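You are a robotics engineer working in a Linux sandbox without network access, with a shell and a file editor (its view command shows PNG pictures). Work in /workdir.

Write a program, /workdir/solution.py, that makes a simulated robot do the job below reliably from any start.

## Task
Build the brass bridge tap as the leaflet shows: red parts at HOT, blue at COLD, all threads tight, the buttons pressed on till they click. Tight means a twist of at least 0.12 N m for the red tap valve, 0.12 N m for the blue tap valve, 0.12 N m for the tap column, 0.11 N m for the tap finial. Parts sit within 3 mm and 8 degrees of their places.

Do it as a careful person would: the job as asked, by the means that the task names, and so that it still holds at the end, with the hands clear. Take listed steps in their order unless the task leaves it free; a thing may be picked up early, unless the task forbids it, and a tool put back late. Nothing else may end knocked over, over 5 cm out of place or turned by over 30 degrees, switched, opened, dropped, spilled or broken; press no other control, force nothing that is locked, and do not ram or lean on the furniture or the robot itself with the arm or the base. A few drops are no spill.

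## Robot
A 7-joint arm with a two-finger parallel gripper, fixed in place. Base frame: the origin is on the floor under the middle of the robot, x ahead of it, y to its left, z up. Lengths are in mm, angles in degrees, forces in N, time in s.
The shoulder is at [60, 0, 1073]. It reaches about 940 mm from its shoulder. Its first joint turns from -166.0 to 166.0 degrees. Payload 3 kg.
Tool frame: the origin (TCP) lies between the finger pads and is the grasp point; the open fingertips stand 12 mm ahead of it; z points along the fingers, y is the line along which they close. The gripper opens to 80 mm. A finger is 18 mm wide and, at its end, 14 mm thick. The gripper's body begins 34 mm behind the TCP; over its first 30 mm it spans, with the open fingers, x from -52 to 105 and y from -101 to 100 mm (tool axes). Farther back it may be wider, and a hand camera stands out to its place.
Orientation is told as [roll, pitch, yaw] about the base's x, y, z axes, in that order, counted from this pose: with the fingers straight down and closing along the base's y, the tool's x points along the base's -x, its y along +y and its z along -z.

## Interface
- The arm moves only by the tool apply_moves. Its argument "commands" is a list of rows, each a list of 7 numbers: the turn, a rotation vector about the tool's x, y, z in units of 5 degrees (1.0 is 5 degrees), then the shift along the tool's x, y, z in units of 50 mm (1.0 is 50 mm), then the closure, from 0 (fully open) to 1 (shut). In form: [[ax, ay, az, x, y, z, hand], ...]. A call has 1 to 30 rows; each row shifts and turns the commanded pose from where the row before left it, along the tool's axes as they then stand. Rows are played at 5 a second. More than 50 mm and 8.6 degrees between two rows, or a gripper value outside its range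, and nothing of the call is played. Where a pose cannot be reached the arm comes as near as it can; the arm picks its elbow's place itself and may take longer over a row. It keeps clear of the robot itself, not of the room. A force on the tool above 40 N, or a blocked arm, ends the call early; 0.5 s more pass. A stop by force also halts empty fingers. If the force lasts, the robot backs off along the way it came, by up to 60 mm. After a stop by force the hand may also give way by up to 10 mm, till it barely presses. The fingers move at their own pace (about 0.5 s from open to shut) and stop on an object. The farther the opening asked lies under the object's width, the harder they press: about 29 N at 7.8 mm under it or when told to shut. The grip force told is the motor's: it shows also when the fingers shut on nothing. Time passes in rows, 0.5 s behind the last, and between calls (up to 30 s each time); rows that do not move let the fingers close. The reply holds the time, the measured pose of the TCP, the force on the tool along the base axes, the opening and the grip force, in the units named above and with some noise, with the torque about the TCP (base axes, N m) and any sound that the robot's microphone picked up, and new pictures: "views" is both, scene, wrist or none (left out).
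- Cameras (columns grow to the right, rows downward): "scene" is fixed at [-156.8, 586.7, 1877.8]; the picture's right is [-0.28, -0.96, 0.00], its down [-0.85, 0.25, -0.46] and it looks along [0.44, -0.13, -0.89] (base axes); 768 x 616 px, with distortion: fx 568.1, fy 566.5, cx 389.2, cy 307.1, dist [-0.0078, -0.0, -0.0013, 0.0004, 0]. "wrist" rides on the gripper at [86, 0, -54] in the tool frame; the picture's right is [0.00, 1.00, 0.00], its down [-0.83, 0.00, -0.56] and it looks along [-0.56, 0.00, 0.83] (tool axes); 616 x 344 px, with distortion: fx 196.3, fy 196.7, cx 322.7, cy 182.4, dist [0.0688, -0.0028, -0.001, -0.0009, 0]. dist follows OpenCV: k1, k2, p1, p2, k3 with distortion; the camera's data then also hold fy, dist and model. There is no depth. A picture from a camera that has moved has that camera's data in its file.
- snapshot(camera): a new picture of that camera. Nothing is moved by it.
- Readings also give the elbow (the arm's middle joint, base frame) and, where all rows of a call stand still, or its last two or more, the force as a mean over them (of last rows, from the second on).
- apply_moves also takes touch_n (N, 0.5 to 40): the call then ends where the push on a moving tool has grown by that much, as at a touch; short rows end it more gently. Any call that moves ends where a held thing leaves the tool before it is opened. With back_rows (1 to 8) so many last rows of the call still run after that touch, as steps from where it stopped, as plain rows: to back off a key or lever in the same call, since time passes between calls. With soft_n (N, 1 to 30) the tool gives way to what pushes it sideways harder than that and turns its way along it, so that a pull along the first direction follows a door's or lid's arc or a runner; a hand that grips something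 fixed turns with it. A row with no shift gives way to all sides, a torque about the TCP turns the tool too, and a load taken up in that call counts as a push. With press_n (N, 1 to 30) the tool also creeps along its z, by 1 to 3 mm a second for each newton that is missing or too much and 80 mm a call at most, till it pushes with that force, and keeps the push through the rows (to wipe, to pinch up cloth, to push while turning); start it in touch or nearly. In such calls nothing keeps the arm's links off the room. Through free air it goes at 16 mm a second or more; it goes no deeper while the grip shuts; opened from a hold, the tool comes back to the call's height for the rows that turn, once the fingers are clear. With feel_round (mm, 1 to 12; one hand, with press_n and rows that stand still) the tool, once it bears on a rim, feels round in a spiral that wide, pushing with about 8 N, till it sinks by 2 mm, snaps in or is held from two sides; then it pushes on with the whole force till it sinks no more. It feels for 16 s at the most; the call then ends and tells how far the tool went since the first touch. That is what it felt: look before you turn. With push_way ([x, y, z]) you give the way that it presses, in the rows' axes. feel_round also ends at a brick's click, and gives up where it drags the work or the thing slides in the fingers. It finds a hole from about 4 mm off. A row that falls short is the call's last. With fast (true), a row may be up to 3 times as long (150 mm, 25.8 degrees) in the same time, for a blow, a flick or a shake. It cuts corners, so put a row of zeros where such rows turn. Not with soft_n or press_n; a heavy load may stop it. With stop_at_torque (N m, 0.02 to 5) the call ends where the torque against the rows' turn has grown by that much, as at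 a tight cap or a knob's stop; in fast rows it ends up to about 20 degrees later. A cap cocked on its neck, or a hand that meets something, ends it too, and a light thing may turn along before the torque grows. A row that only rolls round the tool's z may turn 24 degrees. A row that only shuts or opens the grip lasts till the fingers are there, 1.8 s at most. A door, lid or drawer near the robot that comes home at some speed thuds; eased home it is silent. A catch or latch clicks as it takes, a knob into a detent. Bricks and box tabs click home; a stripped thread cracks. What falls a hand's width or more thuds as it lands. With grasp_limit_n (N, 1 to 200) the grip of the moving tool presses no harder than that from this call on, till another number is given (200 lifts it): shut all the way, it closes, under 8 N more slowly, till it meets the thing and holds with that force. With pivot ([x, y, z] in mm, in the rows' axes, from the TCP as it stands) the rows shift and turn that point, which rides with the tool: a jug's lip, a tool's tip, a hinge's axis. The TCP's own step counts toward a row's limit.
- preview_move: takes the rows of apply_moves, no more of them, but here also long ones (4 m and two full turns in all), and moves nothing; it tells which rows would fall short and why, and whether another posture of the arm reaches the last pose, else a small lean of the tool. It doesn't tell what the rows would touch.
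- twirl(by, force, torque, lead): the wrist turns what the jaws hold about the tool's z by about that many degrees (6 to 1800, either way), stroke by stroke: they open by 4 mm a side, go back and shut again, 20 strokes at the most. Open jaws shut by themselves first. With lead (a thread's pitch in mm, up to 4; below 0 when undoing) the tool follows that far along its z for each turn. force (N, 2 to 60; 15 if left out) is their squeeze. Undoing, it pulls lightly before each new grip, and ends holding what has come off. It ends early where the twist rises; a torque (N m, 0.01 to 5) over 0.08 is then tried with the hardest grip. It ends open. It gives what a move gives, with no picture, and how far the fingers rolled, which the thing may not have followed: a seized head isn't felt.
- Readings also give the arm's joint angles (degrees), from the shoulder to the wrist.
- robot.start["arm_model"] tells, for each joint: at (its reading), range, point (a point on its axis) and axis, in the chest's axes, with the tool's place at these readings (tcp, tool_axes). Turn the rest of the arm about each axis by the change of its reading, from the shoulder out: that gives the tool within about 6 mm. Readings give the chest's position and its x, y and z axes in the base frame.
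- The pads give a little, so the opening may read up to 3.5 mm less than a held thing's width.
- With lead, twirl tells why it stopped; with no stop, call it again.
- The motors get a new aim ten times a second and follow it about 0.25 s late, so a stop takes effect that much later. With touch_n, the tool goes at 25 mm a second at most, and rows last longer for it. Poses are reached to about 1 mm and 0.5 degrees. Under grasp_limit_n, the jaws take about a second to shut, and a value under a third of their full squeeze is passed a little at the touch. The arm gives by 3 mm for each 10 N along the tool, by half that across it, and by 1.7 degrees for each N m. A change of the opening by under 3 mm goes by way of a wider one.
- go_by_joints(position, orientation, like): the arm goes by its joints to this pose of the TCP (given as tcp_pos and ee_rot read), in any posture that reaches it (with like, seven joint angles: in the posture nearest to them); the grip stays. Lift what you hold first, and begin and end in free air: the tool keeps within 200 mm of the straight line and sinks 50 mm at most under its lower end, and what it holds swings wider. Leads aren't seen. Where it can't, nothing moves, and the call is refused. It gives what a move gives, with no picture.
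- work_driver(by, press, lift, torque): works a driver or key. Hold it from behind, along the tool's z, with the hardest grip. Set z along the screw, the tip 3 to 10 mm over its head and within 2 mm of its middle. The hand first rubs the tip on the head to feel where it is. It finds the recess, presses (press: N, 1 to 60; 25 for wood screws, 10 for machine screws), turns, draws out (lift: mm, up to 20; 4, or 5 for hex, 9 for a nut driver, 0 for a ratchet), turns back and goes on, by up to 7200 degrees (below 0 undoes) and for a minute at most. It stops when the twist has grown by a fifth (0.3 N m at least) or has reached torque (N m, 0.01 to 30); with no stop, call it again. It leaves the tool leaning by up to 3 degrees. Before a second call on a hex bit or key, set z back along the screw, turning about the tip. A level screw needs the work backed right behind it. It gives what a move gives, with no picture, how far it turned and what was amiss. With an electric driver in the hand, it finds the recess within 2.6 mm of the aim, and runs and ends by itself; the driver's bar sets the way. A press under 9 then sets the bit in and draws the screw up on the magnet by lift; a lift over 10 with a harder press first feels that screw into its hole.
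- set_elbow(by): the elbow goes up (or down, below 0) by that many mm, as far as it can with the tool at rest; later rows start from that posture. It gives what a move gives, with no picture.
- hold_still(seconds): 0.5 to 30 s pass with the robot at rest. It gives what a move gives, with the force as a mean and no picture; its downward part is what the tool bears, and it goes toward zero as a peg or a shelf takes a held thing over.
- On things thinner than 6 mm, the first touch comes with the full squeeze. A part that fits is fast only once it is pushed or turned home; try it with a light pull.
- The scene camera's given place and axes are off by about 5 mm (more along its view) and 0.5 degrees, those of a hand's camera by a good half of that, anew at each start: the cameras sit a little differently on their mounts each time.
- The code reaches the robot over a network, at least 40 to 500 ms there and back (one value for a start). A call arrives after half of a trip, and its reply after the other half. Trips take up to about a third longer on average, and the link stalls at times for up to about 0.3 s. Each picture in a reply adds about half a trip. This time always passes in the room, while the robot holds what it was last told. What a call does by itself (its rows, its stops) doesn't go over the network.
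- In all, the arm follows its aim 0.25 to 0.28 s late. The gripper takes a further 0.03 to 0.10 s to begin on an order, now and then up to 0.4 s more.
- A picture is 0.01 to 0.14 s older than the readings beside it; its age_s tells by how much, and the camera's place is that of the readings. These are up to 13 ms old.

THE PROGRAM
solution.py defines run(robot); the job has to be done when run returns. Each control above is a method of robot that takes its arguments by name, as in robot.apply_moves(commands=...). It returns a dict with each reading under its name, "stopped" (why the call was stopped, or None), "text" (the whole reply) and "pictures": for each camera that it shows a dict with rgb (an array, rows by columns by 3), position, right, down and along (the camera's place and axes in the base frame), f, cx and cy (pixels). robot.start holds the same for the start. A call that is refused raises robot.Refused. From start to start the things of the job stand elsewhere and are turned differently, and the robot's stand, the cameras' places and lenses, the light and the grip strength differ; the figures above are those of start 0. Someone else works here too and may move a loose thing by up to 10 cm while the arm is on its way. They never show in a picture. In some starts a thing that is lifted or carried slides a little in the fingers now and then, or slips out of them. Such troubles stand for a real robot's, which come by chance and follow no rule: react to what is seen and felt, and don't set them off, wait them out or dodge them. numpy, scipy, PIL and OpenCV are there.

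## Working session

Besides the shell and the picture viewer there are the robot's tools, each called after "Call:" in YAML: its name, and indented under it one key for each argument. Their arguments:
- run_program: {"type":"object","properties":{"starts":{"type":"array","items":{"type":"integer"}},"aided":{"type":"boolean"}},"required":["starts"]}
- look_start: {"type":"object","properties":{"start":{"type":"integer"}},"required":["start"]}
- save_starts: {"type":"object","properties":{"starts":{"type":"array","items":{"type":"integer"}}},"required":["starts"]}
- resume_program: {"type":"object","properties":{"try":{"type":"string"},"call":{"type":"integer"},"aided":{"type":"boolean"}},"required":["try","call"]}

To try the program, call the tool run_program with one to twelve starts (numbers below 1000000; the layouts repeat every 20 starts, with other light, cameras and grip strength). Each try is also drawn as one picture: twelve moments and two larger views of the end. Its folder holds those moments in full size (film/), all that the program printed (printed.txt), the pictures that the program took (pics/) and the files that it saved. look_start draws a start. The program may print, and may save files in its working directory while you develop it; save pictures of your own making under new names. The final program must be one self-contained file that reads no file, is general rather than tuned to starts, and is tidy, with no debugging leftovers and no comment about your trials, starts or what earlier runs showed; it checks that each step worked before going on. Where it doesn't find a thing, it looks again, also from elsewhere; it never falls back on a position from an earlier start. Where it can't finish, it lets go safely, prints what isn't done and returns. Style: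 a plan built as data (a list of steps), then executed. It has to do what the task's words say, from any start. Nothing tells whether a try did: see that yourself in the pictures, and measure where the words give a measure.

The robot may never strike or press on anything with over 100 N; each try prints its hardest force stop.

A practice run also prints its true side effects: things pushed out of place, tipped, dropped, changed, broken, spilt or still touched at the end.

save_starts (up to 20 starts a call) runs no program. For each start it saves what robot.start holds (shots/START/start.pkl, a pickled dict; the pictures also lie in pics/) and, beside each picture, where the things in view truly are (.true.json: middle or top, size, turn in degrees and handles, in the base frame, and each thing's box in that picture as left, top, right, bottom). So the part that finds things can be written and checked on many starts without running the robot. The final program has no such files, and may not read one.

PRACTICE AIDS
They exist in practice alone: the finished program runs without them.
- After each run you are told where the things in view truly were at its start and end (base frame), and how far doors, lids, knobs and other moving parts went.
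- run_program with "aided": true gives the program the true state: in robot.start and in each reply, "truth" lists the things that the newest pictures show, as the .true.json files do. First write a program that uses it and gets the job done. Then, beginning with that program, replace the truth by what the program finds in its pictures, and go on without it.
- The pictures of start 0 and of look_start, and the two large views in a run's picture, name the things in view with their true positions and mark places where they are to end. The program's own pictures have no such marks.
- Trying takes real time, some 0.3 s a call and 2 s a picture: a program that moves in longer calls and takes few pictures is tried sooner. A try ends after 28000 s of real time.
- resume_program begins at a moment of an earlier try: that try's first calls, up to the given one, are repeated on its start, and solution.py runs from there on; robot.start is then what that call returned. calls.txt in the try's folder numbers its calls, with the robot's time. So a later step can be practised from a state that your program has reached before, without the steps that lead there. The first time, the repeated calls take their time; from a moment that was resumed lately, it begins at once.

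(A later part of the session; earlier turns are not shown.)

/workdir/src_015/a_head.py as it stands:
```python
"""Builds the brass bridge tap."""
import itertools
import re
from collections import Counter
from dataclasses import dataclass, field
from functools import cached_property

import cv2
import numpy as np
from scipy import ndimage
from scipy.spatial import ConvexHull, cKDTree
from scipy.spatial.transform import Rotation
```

```bash
cd /workdir && wc -l src/* && cat src/a_head.py src/b_geometry.py src/c_parts.py
```

```text
    15 src/a_head.py
   273 src/b_geometry.py
   202 src/c_parts.py
   178 src/d_vision.py
   336 src/e_fit.py
   199 src/f_world.py
   179 src/g_arm.py
   327 src/h_plan.py
   225 src/i_hand.py
   102 src/j_survey.py
   391 src/k_job.py
  2427 total
"""Builds the brass bridge tap."""
import itertools
import re
from collections import Counter
from contextlib import suppress
from dataclasses import dataclass, field
from functools import cached_property

import cv2
import numpy as np
from scipy import ndimage
from scipy.spatial import ConvexHull, cKDTree
from scipy.spatial.transform import Rotation


# ---------------------------------------------------------------- geometry

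UP = np.array([0.0, 0.0, 1.0])


def vec(*values):
    return np.array(values, float)


def unit(v):
    v = np.asarray(v, float)
    return v / np.maximum(np.linalg.norm(v, axis=-1, keepdims=True), 1e-9)


def dot(a, b):
    return np.sum(a * b, axis=-1)


def within(distance, point, others):
    """Which of some other points lie this near a point, seen from above."""
    return [np.linalg.norm((other - point)[:2]) < distance for other in others]


def turn(axis, degrees):
    """Rotation matrix about an axis."""
    return turns(unit(axis) * degrees)


def rot_z(degrees):
    return turn(UP, degrees)


def swing(a, b):
    """Shortest rotation that takes direction a to direction b."""
    axis = np.cross(a, b)
    if np.linalg.norm(axis) < 1e-9:
        axis = np.cross(a, vec(0.6, 0.8, 0.01))
    return turn(axis, angle_between(a, b))


def turns(rotation_vectors):
    return Rotation.from_rotvec(rotation_vectors, degrees=True).as_matrix()


def angle_between(a, b):
    return np.degrees(np.arccos(np.clip(dot(unit(a), unit(b)), -1, 1)))


def wrap(degrees, period=360.0):
    return (degrees + period / 2) % period - period / 2


def heading(v):
    return np.degrees(np.arctan2(v[..., 1], v[..., 0]))


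def level(degrees):
    """Horizontal unit vector with this heading."""
    return vec(np.cos(np.radians(degrees)), np.sin(np.radians(degrees)), 0)


def spread_directions(count):
    """Unit vectors spread evenly over the sphere."""
    z = np.linspace(1, -1, count)
    angles = np.arange(count) * np.pi * (3 - np.sqrt(5))
    ring = np.sqrt(1 - z * z)
    return np.stack([ring * np.cos(angles), ring * np.sin(angles), z], axis=1)


def ramp(values, middle, width):
    """Runs from -1 to 1 as the values pass the middle."""
    return np.clip((values - middle) / width, -1, 1)


class Pose:
    """A rigid placement: position p in mm and rotation matrix R."""

    def __init__(self, p=(0, 0, 0), R=np.eye(3)):
        self.p = np.array(p, float)
        self.R = np.array(R, float)

    def __matmul__(self, other):
        return Pose(self.p + self.R @ other.p, self.R @ other.R)

    def inverse(self):
        return Pose(-self.R.T @ self.p, self.R.T)

    def to_world(self, points):
        return np.asarray(points, float) @ self.R.T + self.p

    def to_local(self, points):
        return (np.asarray(points, float) - self.p) @ self.R

    def moved(self, shift):
        return Pose(self.p + shift, self.R)

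    def turned(self, R, about):
        return Pose(about + R @ (self.p - about), R @ self.R)

    def at(self, height):
        """The point on the own z axis at this height."""
        return self.p + height * self.axis

    def angle_to(self, other):
        return np.degrees(Rotation.from_matrix(self.R.T @ other.R).magnitude())

    @property
    def axis(self):
        return self.R[:, 2]

    @property
    def tilt(self):
        return angle_between(self.axis, UP)

    @property
    def yaw(self):
        return heading(swing(self.axis, UP) @ self.R[:, 0])


# ---------------------------------------------------------------- solids

BRASS, SHADED_BRASS, WHITE, BLACK, RED, BLUE, WALNUT, WOOD = range(8)
SIGHT_LINES = spread_directions(150)


def subdivide(points, spacing):
    """A polyline with extra points, so that no piece is longer than spacing."""
    points = np.asarray(points, float)
    pieces = [np.linspace(a, b, int(np.ceil(np.linalg.norm(b - a) / spacing)), endpoint=False)
              for a, b in zip(points[:-1], points[1:])]
    return np.vstack(pieces + [points[-1:]])


def loft(outline, profile, spacing=2.0):
    """Vertex grid of a closed outline in xy that is scaled along a (scale, z) profile."""
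    profile = subdivide(profile, spacing)
    xy = profile[:, None, :1] * outline[None]
    return np.dstack([xy, np.repeat(profile[:, 1:], len(outline), axis=1)])


def circle(count):
    angles = np.arange(count) * 2 * np.pi / count
    return np.stack([np.cos(angles), np.sin(angles)], axis=1)


def lathe(profile, spacing=2.0):
    """Turned solid; the (radius, z) profile runs up on the outside and down in a bore."""
    widest = max(radius for radius, _ in profile)
    return loft(circle(int(np.clip(widest * 3.5, 24, 56))), profile, spacing)


def hex_prism(profile):
    corners = circle(6)[:, ::-1][::-1] / np.cos(np.pi / 6)
    return loft(subdivide(np.vstack([corners, corners[:1]]), 0.2)[:-1], profile)


def slab(length, width, bottom, top, spacing=4.0):
    """A box round the z axis."""
    corners = vec((1, -1), (1, 1), (-1, 1), (-1, -1), (1, -1)) * (length, width) / 2
    size = max(length, width) / 2
    profile = [(0, bottom), (size, bottom), (size, top), (0, top)]
    return loft(subdivide(corners, spacing)[:-1] / size, profile, spacing)


def tube(path, radius):
    """A round tube along a path in the xz plane, given as (x, z) points."""
    path = np.insert(subdivide(path, 2.0), 1, 0, axis=1)
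    side = vec(0, 1, 0)
    normal = np.cross(side, unit(np.gradient(path, axis=0)))
    ring = circle(28) * radius
    return path[:, None] + ring[None, :, :1] * normal[:, None] + ring[None, :, 1:] * side


class Shape:
    """A solid made of (material, vertex grid) skins, ready to yield its contours in a view."""

    def __init__(self, skins, voxel=0.6):
        edges, faces = zip(*(self._edges_and_faces(grid, material) for material, grid in skins))
        self.mid, self.tangent, self.n1, self.n2, self.crease, self.material = map(
            np.concatenate, zip(*edges))
        self.points, self.normals, self.point_material, self.area = map(np.concatenate, zip(*faces))
        corners = np.vstack([grid.reshape(-1, 3) for _, grid in skins])
        self.low, self.high = corners.min(0), corners.max(0)
        self.centre = (self.low + self.high) / 2
        self.radius = np.linalg.norm(corners - self.centre, axis=1).max()
        self.hull = corners[ConvexHull(corners).vertices]
        self.pieces = [grid[row:row + 5, ::max(1, grid.shape[1] // 60)].reshape(-1, 3)
                       for material, grid in skins if material < WALNUT for row in range(0, len(grid) - 1, 4)]
        self.voxel = voxel
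        self.shell = self._voxelise(skins)

    @staticmethod
    def _edges_and_faces(grid, material):
        following = np.roll(grid, -1, axis=1)
        cross = np.cross(following[1:] - grid[:-1], grid[1:] - following[:-1])
        normal = unit(cross)
        centre = (grid[:-1] + grid[1:] + following[:-1] + following[1:]) / 4
        above = np.concatenate([normal, normal[-1:]])
        below = np.concatenate([normal[:1], normal])
        rings = ((grid + following) / 2, following - grid, below, above)
        ribs = ((grid[:-1] + grid[1:]) / 2, grid[1:] - grid[:-1], np.roll(normal, 1, axis=1), normal)
        mid, tangent, n1, n2 = (np.concatenate([a.reshape(-1, 3), b.reshape(-1, 3)])
                                for a, b in zip(rings, ribs))
        crease = dot(n1, n2) < np.cos(np.radians(33))
        keep = (dot(n1, n2) < 0.99999) & (np.linalg.norm(tangent, axis=1) > 0.2)
        edges = (mid[keep], unit(tangent[keep]), n1[keep], n2[keep], crease[keep],
                 np.full(keep.sum(), material))
        area = np.linalg.norm(cross, axis=-1).ravel() / 2
        return edges, (centre.reshape(-1, 3), normal.reshape(-1, 3), np.full(len(area), material), area)

    def _voxelise(self, skins):
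        """Marks a layer of cells just under the surface: enough to stop a ray."""
        shell = np.zeros(((self.high - self.low) / self.voxel).astype(int) + 3, bool)
        for _, grid in skins:
            following = np.roll(grid, -1, axis=1)
            normal = unit(np.cross(following[1:] - grid[:-1], grid[1:] - following[:-1]))
            for a, b in itertools.product(np.linspace(0.1, 0.9, 5), repeat=2):
                lower = grid[:-1] * (1 - a) + following[:-1] * a
                upper = grid[1:] * (1 - a) + following[1:] * a
                for depth in (1.0, 1.8):
                    inner = lower * (1 - b) + upper * b - normal * depth * self.voxel
                    shell[self._cells(inner, shell.shape)] = True
        shell[[0, -1]] = shell[:, [0, -1]] = shell[:, :, [0, -1]] = False
        return shell

    def _cells(self, points, size):
        cells = np.clip(((points - self.low) / self.voxel + 1).astype(int), 0, np.array(size) - 1)
        return cells[..., 0], cells[..., 1], cells[..., 2]

    def blocks(self, points, eye):
        """Which points this solid hides from the eye; all in the solid's own frame."""
        way = unit(eye - points)
        way[way == 0] = 1e-9
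        a, b = (self.low - points) / way, (self.high - points) / way
        enter = np.maximum(np.minimum(a, b).max(1), 0)
        leave = np.minimum(np.maximum(a, b).min(1), np.linalg.norm(eye - points, axis=1))
        hidden = np.zeros(len(points), bool)
        near = np.flatnonzero(leave > enter)
        if len(near):
            steps = np.arange(0, (leave - enter)[near].max(), 1.3 * self.voxel)
            run = np.minimum(enter[near, None] + steps, leave[near, None])
            samples = points[near, None] + run[..., None] * way[near, None]
            hidden[near] = self.shell[self._cells(samples, self.shell.shape)].any(1)
        return hidden

    def contours(self, eye, limit):
        """Visible outline and crease points with their normals across the line of sight."""
        sight = eye - self.mid
        front1, front2 = dot(self.n1, sight) > 0, dot(self.n2, sight) > 0
        outline = front1 != front2
        index = np.flatnonzero(outline | (front1 & self.crease))
        if len(index) > limit:
            index = index[np.linspace(0, len(index) - 1, limit).astype(int)]
        sight, outward = unit(sight[index]), unit(self.n1[index] + self.n2[index])
        across = unit(np.cross(self.tangent[index], sight))
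        across *= np.where(dot(across, outward) < 0, -1, 1)[:, None]
        grazing = unit(outward - dot(outward, sight)[:, None] * sight)
        normal = np.where(self.crease[index, None], across, grazing)
        seen = ~self.blocks(self.mid[index] + outward * self.voxel * 0.7, eye)
        index = index[seen]
        return self.mid[index], normal[seen], self.material[index], outline[index]

    @cached_property
    def patches(self):
        """Surface samples, their materials and the area that each shows along every sight line."""
        count = int(np.clip(self.radius * 7, 130, 420))
        total = np.cumsum(self.area)
        index = np.searchsorted(total, (np.arange(count) + np.arange(count) * 0.618034 % 1) / count * total[-1])
        points, normals = self.points[index], self.normals[index]
        shown = np.maximum(SIGHT_LINES @ normals.T, 0) * total[-1] / count
        for areas, line in zip(shown, SIGHT_LINES):
            areas[self.blocks(points + normals * self.voxel, line * 1e4)] = 0
        return points.astype(np.float32), self.point_material[index], shown.astype(np.float32)
# ---------------------------------------------------------------- the kit's shapes

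POST_SPACING = 85.0
RIM_HEIGHT = 90.0
BASE_SIZE = (270.0, 110.0, 24.0)
LABEL_PLACES = {RED: vec(-85.5, -43, 24), BLUE: vec(85.5, -43, 24)}
BOARD_SIZE = (250.0, 200.0, 12.0)
PEG_PLACE = vec(-80, 70, 12)
BLOCK_SIZE = (150.0, 180.0, 18.0)
LEAFLET_WIDTH = 420.0
SPOUT_PATH = [(14, 16.9), (37, 16.2), (46, 15.6), (52, 16), (57, 17.7), (61.5, 21), (69.9, 31.9),
              (78.7, 45.1), (84, 52), (89, 56.2), (94, 58.2), (100, 59.3), (114.7, 60.7),
              (120.5, 60), (125.5, 57.8), (130, 54.2), (134, 49.3), (140.5, 37.8), (145, 28)]


def bridge_skins():
    cup = [(16.2, 58), (18.1, 68), (18.1, 90), (9.4, 90), (9.4, 70)]
    post = lathe([(26, 24), (26, 26), (14.8, 31.5), (12.5, 37), (13.4, 46)] + cup)
    return [(BRASS, post - (POST_SPACING, 0, 0)), (BRASS, post + (POST_SPACING, 0, 0)),
            (BRASS, lathe([(0, 45), (7.8, 46), (12.7, 50.5)] + cup)),
            (BRASS, tube([(-72, 56.5), (-13, 56.5)], 8.2)), (BRASS, tube([(13, 56.5), (72, 56.5)], 8.2))]


def body_shape():
    plate = [(WALNUT, slab(BASE_SIZE[0] - 1, BASE_SIZE[1] - 1, 0, BASE_SIZE[2] - 0.5))]
    labels = [(colour, slab(50, 18, -0.4, 0) + place) for colour, place in LABEL_PLACES.items()]
    return Shape(bridge_skins() + plate + labels, voxel=1.2)


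def seat_shape():
    return Shape([(WHITE, lathe([(6, 0), (8, 0), (9, 1), (9, 11), (8, 12), (4.6, 12), (4.6, 0), (6, 0)]))])


def valve_shape(colour):
    return Shape([(BRASS, lathe([(0, 0), (7.2, 0), (8.2, 1), (8.2, 9)])),
                  (BRASS, hex_prism([(8, 9), (11, 9), (11, 21), (8, 21)])),
                  (colour, lathe([(8.9, 21), (8.9, 26.8), (4.4, 26.8)])),
                  (BRASS, lathe([(4.4, 26.8), (4.4, 56.8), (3.6, 57.8), (0, 57.8)]))])


def cover_shape():
    return Shape([(BRASS, lathe([(16, 0), (17.4, 0), (18.1, 1.6), (17.4, 3), (17.4, 12), (17, 16),
                                 (15.7, 20), (13.3, 23.6), (10.6, 25.7), (10.6, 27.2), (4.5, 27.2),
                                 (4.5, 22), (14, 16), (14, 0), (16, 0)]))])


def handle_shape():
    arm = lathe([(3.8, 9), (3.4, 14), (3.7, 18), (5.3, 21), (6, 23.5), (5.3, 26), (3, 28), (0, 28.5)])
    hub = lathe([(4.9, 0), (10.8, 0), (10.8, 15.8), (4.9, 15.8), (4.9, 0)])
    return Shape([(BRASS, hub)] + [
        (BRASS, Pose((0, 0, 8), rot_z(90 * k) @ turn(vec(0, 1, 0), 90)).to_world(arm)) for k in range(4)])


def button_shape(colour):
    return Shape([(colour, lathe([(0, 8), (4.6, 8), (4.6, 3)])),
                  (BRASS, lathe([(4.6, 3), (4.6, 0), (10.4, 0), (10.4, 0.2)])),
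                  (SHADED_BRASS, lathe([(10.4, 0.2), (10.4, 4.2), (9.7, 4.2)])),
                  (colour, lathe([(10, 4.2), (10, 11), (9.2, 12.9), (7, 14.5), (3.7, 15.6), (0, 16)]))])


def column_shape():
    return Shape([(BRASS, lathe([(0, 0), (8, 0), (8, 8.8), (16.4, 8.8), (16.4, 12.2), (11.8, 16.4),
                                 (11.6, 29.7), (13.2, 33.1), (11.4, 37.9), (11.2, 54.1), (14.7, 57.9),
                                 (14.7, 63), (6.1, 63), (6.1, 117.5), (4, 118.3), (3.8, 128),
                                 (0, 128)]))], voxel=0.8)


def seal_shape():
    return Shape([(BLACK, lathe([(10, 0), (13.5, 0), (13.5, 8.4), (6.6, 8.4), (6.6, 0), (10, 0)]))])


def spout_shape():
    hub = lathe([(8, 0), (14.2, 0), (14.2, 2), (16.2, 9.2), (17.6, 18.2), (16.3, 26.8), (14.2, 34),
                 (14.2, 36.4), (8, 36.4), (7, 35.4), (7, 1), (8, 0)])
    nozzle = Pose((145.8, 0, 25), turn(vec(0, 1, 0), -22)).to_world(
        lathe([(0, 0), (9.6, 0), (9.6, 7.5), (7.5, 8.5)]))
    return Shape([(BRASS, hub), (BRASS, tube(SPOUT_PATH, 7.5)), (BRASS, nozzle)], voxel=0.9)


def finial_shape():
    return Shape([(BRASS, lathe([(4, 9), (4, 0), (12.7, 0), (12.7, 10.6), (8.7, 14.7), (4.5, 18.9),
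                                 (5, 21), (7.1, 24.3), (7.9, 27.4), (7.3, 29.7), (5.9, 31.8),
                                 (3.2, 34), (0, 35)]))])


def board_shape(length, width, height):
    return Shape([(WOOD, slab(length, width, 0, height))], voxel=2.0)


def leaflet_shape():
    """The leaning sheet and its foot, both behind its lower edge on the x axis."""
    sheet = slab(LEAFLET_WIDTH, 307, -2, 0) + (0, 153.5, 0)
    foot = slab(LEAFLET_WIDTH, 170, 0, 2, spacing=10) + (0, 88, 0)
    return Shape([(WHITE, sheet @ turn(vec(1, 0, 0), 60).T), (WHITE, foot)], voxel=3.0)


@dataclass
class Grip:
    """A band for the pads to close across: its ends, its width, and the room that they need round it."""
    start: np.ndarray
    end: np.ndarray
    width: float
    flats: tuple = ()
    clear_width: float = 0.0

    @property
    def middle(self):
        return (self.start + self.end) / 2

    def covered(self, tool):
        """How many mm of the band lie between the pads."""
        x, _, z = tool.to_local(np.linspace(self.start, self.end, 24)).T
        return np.mean((np.abs(x) < 8) & (z > -8) & (z < 11.8)) * np.linalg.norm(self.end - self.start)


def band(bottom, top, width, **details):
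    return Grip(bottom * UP, top * UP, width, **details)


@dataclass(eq=False)
class Kind:
    """What is known of a sort of thing.

    Its colours give it away in pictures, near its height anchor. It looks the same after a turn by
    period (0: by any turn), and also upside down if it flips. Let go, it rights itself from a
    tilt of up to steady. For fitting it is held by its first grip with the TCP at held_at.
    """
    name: str
    shape: Shape
    count: int = 1
    colours: tuple = (BRASS,)
    anchor: float = 0.0
    period: float = 0.0
    flips: bool = False
    steady: float = 0.0
    held_at: np.ndarray = None
    grips: list = ()
    rest: np.ndarray = field(default_factory=lambda: np.eye(3))

    @property
    def topples(self):
        return self.steady < 20


def valve_kind(name, colour):
    return Kind(name, valve_shape(colour), 1, (colour, BRASS), 24, period=60, steady=6, held_at=27.5 * UP,
                grips=[band(9, 21, 22, flats=range(0, 360, 60), clear_width=26), band(9, 21, 24),
                       band(32, 52, 8.8, clear_width=16)])


def button_kind(name, colour):
    return Kind(name, button_shape(colour), 1, (colour, BRASS), 10, steady=30, held_at=15 * UP, grips=[band(0, 11, 21.4)])


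SEAT = Kind("seat", seat_shape(), 2, (WHITE,), 6, flips=True, steady=30, held_at=17 * UP, grips=[band(1, 11, 18)])
RED_VALVE, BLUE_VALVE = valve_kind("red valve", RED), valve_kind("blue valve", BLUE)
COVER = Kind("cover", cover_shape(), 2, (BRASS,), 13, steady=35, held_at=19.5 * UP, grips=[band(1, 16, 35)])
HANDLE = Kind("handle", handle_shape(), 2, (BRASS,), 8, period=90, flips=True, steady=45, held_at=15 * UP,
              grips=[band(3, 13, 27, flats=range(45, 360, 90), clear_width=44)])
BUTTONS = RED_BUTTON, BLUE_BUTTON = button_kind("red button", RED), button_kind("blue button", BLUE)
COLUMN = Kind("column", column_shape(), 1, (BRASS,), 30, steady=3, held_at=99 * UP,
              grips=[band(88, 110, 12.2), band(68, 88, 12.2), band(39, 53, 23)])
SEAL = Kind("seal", seal_shape(), 2, (BLACK,), 4.3, flips=True, steady=45, held_at=14.5 * UP,
            grips=[band(0, 8.6, 27.6)])
SPOUT = Kind("spout", spout_shape(), 1, (BRASS,), 18, period=360, steady=4, held_at=vec(70, 0, 37.5),
             grips=[Grip(vec(63, 0, 22), vec(77, 0, 42), 15), Grip(vec(28, 0, 16.3), vec(48, 0, 16), 15)],
             rest=turn(vec(0, 1, 0), 10))
SPOUT_HUB = band(28, 36.4, 32, flats=(-20, 0, 20, 160, 180, 200))
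FINIAL = Kind("finial", finial_shape(), 1, (BRASS,), 10, steady=28, held_at=15 * UP, grips=[band(0, 10.6, 25.4)])
PARTS = [SEAT, RED_VALVE, BLUE_VALVE, COVER, HANDLE, RED_BUTTON, BLUE_BUTTON, COLUMN, SEAL, SPOUT, FINIAL]

BODY = Kind("body", body_shape(), period=360)
BRIDGE = Shape(bridge_skins(), voxel=1.2)
LEAFLET = Kind("leaflet", leaflet_shape(), period=360)
BOARD = Kind("parts board", board_shape(*BOARD_SIZE), period=180)
BLOCK = Kind("parts block", board_shape(*BLOCK_SIZE), period=180)
PEG = Kind("peg", Shape([(WOOD, lathe([(6, 0), (6, 28), (0, 28)]))]))


@dataclass(eq=False)
class Thing:
    kind: Kind
    pose: Pose
    clarity: float = 0.5

    @property
    def shape(self):
        return self.kind.shape

    @property
    def centre(self):
        return self.pose.to_world(self.shape.centre)

    @property
    def surface(self):
        return self.pose.to_world(self.shape.points)

    def near(self, point, distance):
        return np.linalg.norm(self.centre - point) < self.shape.radius + distance

    def hides(self, points, eye):
        return self.shape.blocks(self.pose.to_local(points), self.pose.to_local(eye))
```

```bash
cd /workdir && cat src/k_job.py
```

```text
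# ---------------------------------------------------------------- the job

TWIST, LEAST_TWIST = 0.2, 0.145
STROKE = 140
HOT, MIDDLE, COLD = -POST_SPACING, 0.0, POST_SPACING


@dataclass(eq=False)
class Step:
    """A part and its post, with the heights of its foot over the table.

    The part first meets the tap at entry and stays on by itself below safe. The hand takes it down
    to release, and it ends at home. It is screwed in if it has a lead, and has a yaw if that matters.
    """
    kind: Kind
    post: float
    entry: float
    safe: float
    release: float
    home: float
    lead: float = 0.0
    yaw: float = None
    clicks: bool = False

    def __str__(self):
        place = {HOT: "HOT", MIDDLE: "the middle post", COLD: "COLD"}[self.post]
        return f"{self.kind.name} at {place}"

    @property
    def falls(self):
        """Whether the part goes the last of its way by its weight."""
        return self.release > self.home and not self.lead

    def pose(self, body, height, spin=0.0):
        return body.pose @ Pose((self.post, 0, height), rot_z((self.yaw or 0) + spin))

    def spin_of(self, body, pose):
        """How far a part is turned about the post, and the nearest turn with which it is right."""
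        spin = pose.yaw - body.pose.yaw - (self.yaw or 0)
        return spin, spin if self.yaw is None else spin - wrap(spin, self.kind.period)


PLAN = [
    Step(SEAT, HOT, entry=90, safe=88, release=86, home=68),
    Step(SEAT, COLD, entry=90, safe=88, release=86, home=68),
    Step(RED_VALVE, HOT, entry=90, safe=89.3, release=88, home=82.3, lead=2.0),
    Step(BLUE_VALVE, COLD, entry=90, safe=89.3, release=88, home=82.3, lead=2.0),
    Step(COVER, HOT, entry=140, safe=110, release=90, home=90),
    Step(COVER, COLD, entry=140, safe=110, release=90, home=90),
    Step(HANDLE, HOT, entry=140, safe=128, release=117, home=117, yaw=0),
    Step(HANDLE, COLD, entry=140, safe=128, release=117, home=117, yaw=0),
    Step(RED_BUTTON, HOT, entry=140, safe=136.5, release=133, home=133, clicks=True),
    Step(BLUE_BUTTON, COLD, entry=140, safe=136.5, release=133, home=133, clicks=True),
    Step(COLUMN, MIDDLE, entry=90, safe=89.3, release=88, home=82.3, lead=2.0),
    Step(SEAL, MIDDLE, entry=210, safe=203, release=168, home=145.3),
    Step(SPOUT, MIDDLE, entry=210, safe=170, release=154, home=154, yaw=-90),
    Step(SEAL, MIDDLE, entry=210, safe=203, release=190.4, home=190.4),
    Step(FINIAL, MIDDLE, entry=210, safe=209.3, release=208, home=200, lead=1.0),
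]


class Builder:
    """Carries out the steps of a plan one by one."""

    def __init__(self, hand, plan):
        self.hand, self.arm, self.world, self.planner = hand, hand.arm, hand.world, hand.planner
        self.plan = plan
        self.placed = {}
        self.begun, self.fast, self.done = set(), set(), set()
        self.shifts = Counter()

    def build(self):
        for step in self.plan:
            self.carry_out(step)
        for _ in range(2):
            disturbed = self.disturbed()
            if not disturbed:
                return
            for step in disturbed:
                self.carry_out(step)

    def carry_out(self, step):
        """Works at a step till a look at its post shows that it is done."""
        for _ in range(10):
            try:
                if self.hand.held:
                    self.hand.put_down(self.coming())
                if step in self.begun and self.examine(step):
                    return
                if self.hand.lost_at is not None:
                    self.hand.look_about(self.hand.lost_at)
                if step in self.placed:
                    self.retake(step)
                else:
                    self.make_room(step)
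                    self.fetch(step)
                    self.insert(step)
                self.fasten(step)
                if self.confirm(step, [self.withdraw(step)]):
                    return
            except Setback as setback:
                print(f"{step}: {setback}")
        raise Impasse(f"the {step} does not come right")

    # Getting hold of a part

    def coming(self, until=None):
        """The parts that the plan will add before a step, or in all, in their places."""
        steps = self.plan[:self.plan.index(until)] if until else self.plan
        return [Thing(step.kind, step.pose(self.world.body, step.home)) for step in steps if step not in self.placed]

    def in_the_way(self, thing, step):
        """Whether the hand would hit a loose part while it works at a post."""
        palm = step.pose(self.world.body, step.home).to_world(step.kind.held_at) + 28 * UP
        offsets = thing.surface - palm
        near = np.linalg.norm(offsets[:, :2], axis=1) < HAND_REACH + 10
        return thing.kind is not step.kind and np.any(near & (offsets[:, 2] > 0))

    def gets_shut_in(self, thing):
        """Whether the growing tap would keep the hand from a loose part."""
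        coming = self.coming([step for step in self.plan if step.kind is thing.kind][-1])
        if not coming or not thing.near(self.world.body.centre, 250):
            return False
        grasp = self.planner.fitting_grasp(thing, self.arm.pose, self.planner.relief(self.world.loose, coming))
        return not grasp

    def make_room(self, step):
        for _ in range(6):
            awkward = [thing for thing in self.world.loose if self.shifts[thing.kind] < 3 * thing.kind.count
                       and (self.in_the_way(thing, step) or self.gets_shut_in(thing))]
            if not awkward:
                return
            self.shifts[awkward[0].kind] += 1
            thing = self.hand.inspect(awkward[0])
            if thing:
                self.shift(thing)

    def fitting_grasp(self, thing):
        return self.planner.fitting_grasp(thing, self.arm.pose, self.planner.relief([thing]), either_way=False)

    def fetch(self, step):
        """Takes a part in the grasp for fitting it, first setting it down better if need be."""
        for _ in range(6):
            options = [(thing, self.fitting_grasp(thing)) for thing in self.hand.search(step.kind)]
            costs = [(grasp.cost if grasp else 20) - 20 * thing.clarity for thing, grasp in options]
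            thing, grasp = cheapest_first(options, costs)[0]
            thing = self.hand.inspect(thing, grasp and thing.pose @ grasp.tool)
            if thing:
                grasp = self.fitting_grasp(thing)
                if grasp:
                    return self.hand.pick(thing, grasp)
                self.shift(thing)
        raise Setback(f"the {step.kind.name} cannot be got hold of")

    def shift(self, thing, blocked=()):
        """Sets an inspected part down on a free spot, or else a neighbour that keeps the hand from it."""
        hand, planner = self.hand, self.planner

        def grasp_without(neighbours):
            return planner.moving_grasp(thing, self.arm.pose, planner.relief([thing, *neighbours]))
        grasp = grasp_without([])
        if grasp and grasp.slide is not None:
            return hand.slide(thing, grasp)
        if grasp:
            hand.pick(thing, grasp)
            return hand.put_down(self.coming(), blocked)
        blockers = [other for other in self.world.loose if other is not thing and other not in blocked
                    and other.near(thing.centre, HAND_REACH + 2 * thing.shape.radius)]
        if len(blocked) > 1 or not grasp_without(blockers):
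            raise Setback(f"there is no way to grasp the {thing.kind.name}")
        for other in sorted(blockers, key=lambda other: -np.linalg.norm(other.centre - thing.centre)):
            if grasp_without([rest for rest in blockers if rest is not other]):
                blockers.remove(other)
        blocker = hand.inspect(blockers[0])
        if blocker:
            self.shift(blocker, [*blocked, thing])

    # Bringing it onto its post

    def tool_for(self, step, height, spin):
        return step.pose(self.world.body, height, spin) @ self.hand.held.pose.inverse()

    def foot_height(self):
        return (self.arm.pose @ self.hand.held.pose).p[2] - self.world.floor

    def choose_spin(self, step):
        """The held part's turn on its post that suits the arm, keeps the hand clear and is right if it can be."""
        planner, relief = self.planner, self.planner.relief()
        spins = np.arange(0, 360, 15)
        spins = spins[relief.clearance([self.tool_for(step, step.release, spin) for spin in spins], HAND_POINTS, 5) > 0]
        costs = planner.efforts(self.arm.pose, [self.tool_for(step, step.entry, spin) for spin in spins])
        if step.yaw is not None:
            costs += np.abs(wrap(spins, step.kind.period))

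        def poses(spin):
            stroke = [self.tool_for(step, step.release, spin - angle) for angle in range(0, STROKE + 1, 35)]
            return [self.tool_for(step, step.entry + 22, spin), *stroke[:None if step.lead else 1]]
        spin = planner.first_reachable(cheapest_first(spins, costs), poses, relief)
        if spin is None:
            raise Setback("the arm cannot bring it to its post like this")
        return spin

    def aim(self, step):
        """Holds the part just over its post, by a fresh look at both; gives its spin."""
        hand, arm = self.hand, self.arm
        for _ in range(4):
            spin = self.choose_spin(step)
            hover = self.tool_for(step, step.entry + 22, spin)
            hand.travel(hover, rest=1)
            view = arm.look()
            hand.measure_held(view)
            if not self.world.track_tap([view], [Thing(step.kind, arm.pose @ hand.held.pose)]):
                hand.find_tap()
                continue
            better = self.tool_for(step, step.entry + 22, spin)
            if np.linalg.norm(better.p - hover.p) < 6 and better.angle_to(hover) < 6:
                over = self.tool_for(step, step.entry + 4, spin)
                hand.check(arm.go(over, pace=6, touch_n=4))
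                arm.settle(over)
                return spin
        raise Setback("it cannot be lined up with its post")

    def lower(self, step, spin, feel=True):
        """Takes the held part down its post; tells whether it may then be let go."""
        hand, arm = self.hand, self.arm
        unhindered = arm.go(self.tool_for(step, step.release - (1 if step.falls else 5), spin), pace=2.5, touch_n=5)
        hand.check()
        if unhindered:
            return step.falls
        if self.foot_height() > step.release + 1.3 and (feel or self.foot_height() < step.entry - 4):
            arm.play([], rest=10, press_n=5, feel_round=3)
            hand.check()
            if step.lead and "it sank" in arm.stopped:
                return self.foot_height() < step.entry + 1
        return self.foot_height() < step.safe

    def insert(self, step):
        self.begun.add(step)
        self.arm.heard.clear()
        for attempt in range(3):
            if self.lower(step, self.aim(step), feel=attempt > 0):
                return self.note(step, step.pose(self.world.body, step.home))
            self.hand.check(self.arm.go(self.arm.pose.moved((step.entry + 8 - self.foot_height()) * UP), pace=4))
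        raise Setback("it does not go onto its post")

    def retake(self, step):
        """Grips a part that sits wrong on its post, and turns and pushes it home."""
        hand, arm, part = self.hand, self.arm, self.placed[step]
        stack = [self.placed[other] for other in self.plan[self.plan.index(step):]
                 if other.post == step.post and other in self.placed]
        spin, right = step.spin_of(self.world.body, part.pose)
        grasp = self.planner.fitting_grasp(part, arm.pose, self.planner.relief(stack),
                                           places=[step.pose(self.world.body, step.release, right)])
        if not grasp:
            raise Setback("it cannot be gripped on its post")
        hand.close_on(part, grasp)
        try:
            if step.lead and step in self.fast:
                self.fast.remove(step)
                arm.call("twirl", by=-720, force=30, torque=2 * TWIST, lead=-step.lead)
                raise Setback("it was tight before it was home")
            arm.go(*[self.tool_for(step, self.foot_height(), angle)
                     for angle in np.linspace(spin, right, int(abs(right - spin) / 5) + 2)], pace=3, touch_n=7)
            arm.heard.clear()
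            self.lower(step, right)
        except Setback:
            hand.let_go()
            raise

    # Making it fast

    def fasten(self, step):
        """Screws the held part in or presses it on, if it needs that, and opens the fingers."""
        arm = self.arm
        self.hand.held = None
        if step.lead:
            return self.tighten(step)
        for force in (8, 18) if step.clicks else ():
            if "snap" not in arm.heard:
                arm.play([], rest=12, press_n=force)
        if "snap" in arm.heard:
            self.fast.add(step)
        arm.grip(arm.opening + 9)

    def tighten(self, step):
        """Screws a part home; a thin one is squeezed harder, and may let the fingers slip a little early."""
        arm = self.arm
        for _ in range(6):
            arm.call("twirl", by=1800, force=round(400 / step.kind.grips[0].width), torque=TWIST, lead=step.lead)
            arm.width = arm.opening
            slipped_at = re.search(r"at about (\d+\.\d+)", arm.stopped)
            if "rose to the torque" in arm.stopped or slipped_at and float(slipped_at[1]) > LEAST_TWIST:
                return self.fast.add(step)
        raise Setback("it does not get tight")

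    def withdraw(self, step):
        """Rises from a post and looks down at it."""
        rise = max(step.entry + 50 - (self.arm.pose.p[2] - self.world.floor), 30)
        self.hand.check(self.arm.go(self.arm.pose.moved(rise * UP), pace=14, rest=1))
        return self.arm.look()

    # Checking

    def note(self, step, pose):
        """Keeps in mind where a step's part sits on the tap, or with no pose that it is not there."""
        if step in self.placed:
            self.world.tap.remove(self.placed.pop(step))
        if pose is not None:
            self.placed[step] = Thing(step.kind, pose)
            self.world.tap.append(self.placed[step])

    def gauge(self, step, views):
        """The pose in which the views show a step's part on its post, or None."""
        world, kind = self.world, step.kind
        others = [thing for thing in world.tap if thing is not self.placed.get(step)]
        spins = [0] if step.yaw is None else range(0, kind.period, 6)
        poses = [step.pose(world.body, height, spin) for height in np.arange(step.home, step.entry + 3, 3.5)
                 for spin in spins]
        world.explain(views, [])
        score, pose = find_on_post(kind, poses, views, others, step.yaw is not None)
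        stands_out = kind in (SPOUT, SEAT, SEAL, *BUTTONS)
        if score > (0.6 if stands_out else 0.8) - 0.15 * (step in self.placed):
            return pose
        in_bore = kind is SEAT and shows_in_bore(poses[0].at(kind.shape.high[2]), views, world.body)
        return poses[0] if in_bore else None

    def is_right(self, step, pose):
        spin, right = step.spin_of(self.world.body, pose)
        low_enough = pose.p[2] - self.world.floor < (step.release if step.falls else step.home) + 2.3
        fast_enough = step in self.fast or not (step.lead or step.clicks)
        return low_enough and fast_enough and abs(spin - right) < 4 and pose.tilt < 6

    def confirm(self, step, views, final=False):
        """Whether the views show a step as done. Only final ones may tell that its part is gone."""
        pose = self.gauge(step, views) if self.world.track_tap(views) or final else None
        if pose is not None or final:
            self.note(step, pose)
        self.done.discard(step)
        if pose is not None and self.is_right(step, pose):
            self.done.add(step)
        return step in self.done

    def examine(self, step):
        """Looks closely at a post from two sides; tells whether the step is done."""
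        hand, world = self.hand, self.world
        for attempt in range(2):
            place = step.pose(world.body, max(step.home, RIM_HEIGHT)).to_world(step.kind.shape.centre)
            views = hand.look_round(place, 125 + 1.2 * step.kind.shape.radius)
            if attempt or world.track_tap(views):
                break
            hand.find_tap()
        if not self.confirm(step, views, final=True) and step not in self.placed:
            self.begun.discard(step)
            self.fast.discard(step)
            hand.lost_at = place if hand.lost_at is None else hand.lost_at
        return step in self.done

    def disturbed(self):
        """Takes a last look at the parts that can turn or come off; gives the steps that need work."""
        views = self.hand.look_round(self.world.body.pose.at(160), 260)
        topmost = {step.post: step for step in self.plan}.values()
        return [step for step in self.plan
                if (step.yaw is not None or step in topmost) and not self.confirm(step, views)]

    def stand_clear(self):
        """Sets down what is still held and takes the hand up out of the way."""
        hand, arm = self.hand, self.arm
        try:
            if hand.held:
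                hand.put_down([])
        except Setback:
            arm.go(arm.pose.moved((self.world.floor - arm.pose.p[2]) * UP), pace=4, touch_n=3)
            hand.let_go()
        arm.go(arm.pose.moved(max(self.world.floor + FREE_AIR - arm.pose.p[2], 0) * UP), pace=20)


def run(robot):
    arm = Arm(robot)
    hand = first_look(arm)
    if hand is None:
        print("Not done: the tap body was not found, so no part is fitted.")
        return
    builder = Builder(hand, PLAN)
    try:
        builder.build()
    except (Setback, Impasse) as trouble:
        print(f"Giving up: {trouble}")
    finally:
        builder.stand_clear()
        undone = [str(step) for step in PLAN if step not in builder.done]
        print("Not done: " + ", ".join(undone) if undone else "The tap is built.")
```

```bash
cd /workdir && cat src/i_hand.py
```

```text
# ---------------------------------------------------------------- looking, picking and putting down

TABLE_REACH = 650.0
SWEEP_HEIGHT = 360.0
FREE_AIR = 340.0
# Arcs to look from: radius, the wrist's twist, its outward tip, and bearings from the tap's.
SWEEP = [(470, 0, -18, (-50, -25, 0, 25, 50)), (660, 175, 25, (-39, -13, 13, 39))]
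WIDER_SWEEP = [(600, 175, 30, (-52, -26, 0, 26, 52)), (430, 0, -35, (-62, -37, -12, 12, 37, 62))]


class Hand:
    """Looks, picks up and puts down, keeping the world up to date as it does."""

    def __init__(self, arm, world):
        self.arm, self.world = arm, world
        self.planner = Planner(arm.kinematics, world)
        self.held = None
        self.held_width = 0.0
        self.lost_at = None
        self.checked = []

    def go_over(self, goal, rest=0):
        """Goes to a pose over everything in the way, feeling its way down; tells whether it was in reach."""
        arm = self.arm
        route = self.planner.route(arm.pose, goal, max(arm.opening, arm.width), self.held)
        rises, sinks = route[0].p[2] > arm.pose.p[2] + 10, route[-1].p[2] > goal.p[2] + 12
        arrived = ((not rises or arm.go(route[0], pace=25))
                   and arm.go(*route[1:-1], route[-1] if sinks else goal, rest=0 if sinks else rest)
                   and (not sinks or arm.go(goal, pace=10, rest=rest, touch_n=6)))
        self.check(not arm.stopped)
        return arrived

    def unwind(self):
        """Goes up into free air, and there takes up the elbow-up posture anew."""
        arm, kinematics = self.arm, self.arm.kinematics
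        middle = vec(*kinematics.shoulder[:2], self.world.floor + FREE_AIR)
        near, central = (middle + 460 * level(kinematics.bearing(pose.p)) for pose in (arm.pose, self.world.body.pose))
        self.go_over(Pose(near, arm.pose.R))
        if arm.pose.p[2] > middle[2] - 25:
            arm.go_by_joints(Pose(central, kinematics.facing(central, 45)))
            self.check(not arm.stopped)

    def travel(self, goal, rest=0, within=0.0):
        """Goes to a pose, or to within some mm of it; if the arm falls short, again from a fresh posture."""
        for retry in (False, True):
            if retry:
                self.unwind()
            if self.go_over(goal, rest) or np.linalg.norm(self.arm.pose.p - goal.p) < within:
                return
        self.planner.barred.append(goal)
        self.check(False)

    def check(self, arrived=True):
        if self.held and ("left the tool" in self.arm.stopped or self.arm.opening < self.held_width - 6):
            name, self.held, self.lost_at = self.held.kind.name, None, self.arm.pose.p
            raise Setback(f"the {name} slipped out of the fingers")
        if not arrived:
            raise Setback(f"a move ended early: {self.arm.stopped or 'out of reach'}")

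    def look_from(self, pose, within=15.0):
        if pose is None:
            raise Setback("there is no pose to look from")
        if not self.held:
            self.arm.width = OPEN_WIDE
            if self.arm.wound_up:
                self.unwind()
        self.travel(pose, rest=1, within=within)
        return self.arm.look()

    def look_round(self, place, distance, near=None):
        """Two views of a place from different sides, the second one handy for a pose."""
        first = self.planner.vantage(place, distance, near or self.arm.pose)
        second = first and self.planner.vantage(place, distance, first, unlike=[first])
        if near and second:
            first, second = second, first
        return [self.look_from(first), self.look_from(second)]

    def sweep(self, arcs=SWEEP):
        """Pictures from high over the table, along arcs round the robot's stand."""
        kinematics, views = self.arm.kinematics, []
        middle = vec(*kinematics.shoulder[:2], self.world.floor + SWEEP_HEIGHT)
        for radius, twist, outward, bearings in arcs:
            eyes = [middle + radius * level(kinematics.bearing(self.world.body.pose.p) + b) for b in bearings]
            axes = [kinematics.facing(eye, twist, outward) for eye in eyes]
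            poses = [Pose(eye - R @ CAMERA_PLACE, R) for eye, R in zip(eyes, axes)]
            to_first, to_last = self.planner.efforts(self.arm.pose, [poses[0], poses[-1]])
            views += [self.look_from(pose, within=np.inf) for pose in poses[::1 if to_first < to_last else -1]]
        return views

    def find_tap(self):
        """Finds the tap again after it has been moved."""
        world = self.world
        for distance in (260, 340):
            views = self.look_round(world.body.pose.at(60), distance)
            if world.track_tap(views):
                return
            before = world.body.pose
            world.move_tap(face_labels(spot_body(views, Grid(before.p, 280, 4.0), world.floor)[1], views))
            if world.track_tap(views):
                return
            world.move_tap(before)
        raise Setback("the tap body is not to be seen")

    def review(self, views, place, reach):
        """Brings the parts round a place up to date, after making sure of the tap."""
        agreement, area = self.world.tap_agreement(views)
        if area > 2000 and agreement < 0.3:
            self.find_tap()
        self.world.find_parts(views, place, reach)

    def inspect(self, thing, near=None):
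        """Takes a close look at a loose part; gives what is now known of it, or None if it is gone."""
        for _ in range(3):
            place = thing.centre
            distance = 135 + 1.3 * thing.shape.radius
            self.review(self.look_round(place, distance, near), place, 50 + thing.shape.radius)
            alike = [other for other in self.world.loose if other.kind is thing.kind and other.near(place, 130)]
            if not alike:
                return self.look_about(place)
            thing = min(alike, key=lambda other: np.linalg.norm(other.centre - place))
            if np.linalg.norm(thing.centre - place) < 30:
                break
        return thing

    def check_oddities(self, views, place, reach):
        """While some part is missing, looks closely at what stands out in some views, new places first."""
        places = self.world.oddities(views, place, reach) if self.world.missing() else []
        for spot in sorted(places, key=lambda spot: sum(within(25, spot, self.checked)))[:5]:
            self.checked.append(spot)
            if self.world.missing():
                with suppress(Setback):
                    self.review(self.look_round(spot, 155), spot, 50)

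    def scour(self, views, place, reach):
        self.review(views, place, reach)
        self.check_oddities(views, place, reach)

    def look_about(self, place):
        """Looks over the table round a place where a part was lost."""
        place, self.lost_at = vec(*place[:2], self.world.floor + 10), None
        self.scour(self.look_round(place, 270), place, 170)

    def search(self, kind):
        """The loose parts of a kind, after a search all over the table if none is known."""
        for arcs in [SWEEP, WIDER_SWEEP] * 2 + [None]:
            found = [thing for thing in self.world.loose if thing.kind is kind]
            if found:
                return found
            if arcs:
                self.scour(self.sweep(arcs), self.world.body.pose.p, TABLE_REACH)
        raise Impasse(f"no {kind.name} is to be seen")

    def measure_held(self, view):
        """Corrects the held part's pose by a picture: it may have slid down, and a long one swung.

        The pads fix its place across them, so what the fit finds there is the camera's error.
        """
        part, hinge = Thing(self.held.kind, view.tool @ self.held.pose), view.tool.R[:, 1]
        down = unit(hinge * hinge[2] - UP)
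        ways = np.array([np.r_[hinge, 0, 0, 0], np.r_[down, 0, 0, 0],
                         np.r_[np.radians(np.cross(hinge, part.centre - view.tool.at(4))), hinge],
                         np.r_[np.cross(hinge, down), 0, 0, 0]])
        ways = ways[:2 + (part.shape.radius > 28) + (part.kind is SPOUT)]
        ranges = [(-0.6, 0, 0.6), range(-5, 10), np.linspace(-12, 12, 21), range(-3, 4)]
        steps = np.array(list(itertools.product(*ranges[:len(ways)])))
        motions, centre = steps @ ways, part.centre
        poses = [part.pose.turned(R, centre).moved(shift) for R, shift in zip(turns(motions[:, 3:]), motions[:, :3])]
        scores = edge_shares(part, view, poses) - 0.004 * np.abs(steps).sum(1)
        options = [(pose, ways.T) for pose in [part.pose, *cheapest_first(poses, -scores)[:5]]]
        things, merits = Witnesses([view], centre).rate(part.kind, options, by_colour=part.kind is not SPOUT)
        merits[0] += 0.04
        best = things[merits.argmax()]
        self.held.pose = view.tool.inverse() @ best.pose.moved(hinge * dot(hinge, centre - best.centre))

    def close_on(self, thing, grasp):
        """Comes down on a part and grips it."""
        arm, pose = self.arm, thing.pose @ grasp.tool
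        way_in = unit(pose.axis - UP)
        arm.width = grasp.opening
        self.travel(pose.moved(-way_in * 30))
        self.check(arm.go(pose.moved(-way_in * 8), pace=8, touch_n=4))
        if arm.go(pose, pace=4, touch_n=4):
            arm.settle(pose, within=0.8, tries=1)
        self.check(np.linalg.norm(arm.pose.p - pose.p) < 3)
        planned = grasp.tool.inverse()
        held = planned.moved(((arm.pose.inverse() @ thing.pose).p - planned.p) * (1, 0, 1))
        arm.grip(0)
        if not -4.5 < arm.opening - grasp.width < 3.5:
            found = arm.opening
            arm.grip(grasp.opening)
            raise Setback(f"the fingers closed to {found:.0f} mm on the {thing.kind.name}")
        self.held, self.held_width = Thing(thing.kind, held), arm.opening

    def pick(self, thing, grasp):
        self.close_on(thing, grasp)
        self.world.loose.remove(thing)
        self.check(self.arm.go(self.arm.pose.moved(45 * UP), pace=12))

    def slide(self, thing, grasp):
        """Draws a part along the table."""
        arm = self.arm
        self.close_on(thing, grasp)
        arm.go(arm.pose.moved(grasp.slide), pace=5, touch_n=8)
        thing.pose = arm.pose @ self.held.pose
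        self.let_go()

    def let_go(self, play=11.0):
        """Opens the fingers and draws them off."""
        arm = self.arm
        self.held = None
        arm.grip(min(arm.opening + play, OPEN_WIDE))
        arm.go(arm.pose.moved(unit(UP - arm.pose.axis) * 28), pace=10)

    def put_down(self, reserved, shunned=()):
        """Sets the held part on a free spot, as nearly upright as it can be."""
        arm = self.arm
        self.measure_held(arm.look())
        pose = self.planner.putting_pose(self.held, self.held_width, arm.pose, reserved, shunned)
        if pose is None:
            raise Setback(f"there is no free spot for the {self.held.kind.name}")
        self.travel(pose.moved(18 * UP))
        arm.go(pose.moved(-1.5 * UP), pace=2.5, touch_n=2.5)
        self.check()
        self.world.loose.append(Thing(self.held.kind, arm.pose @ self.held.pose))
        self.let_go()
```

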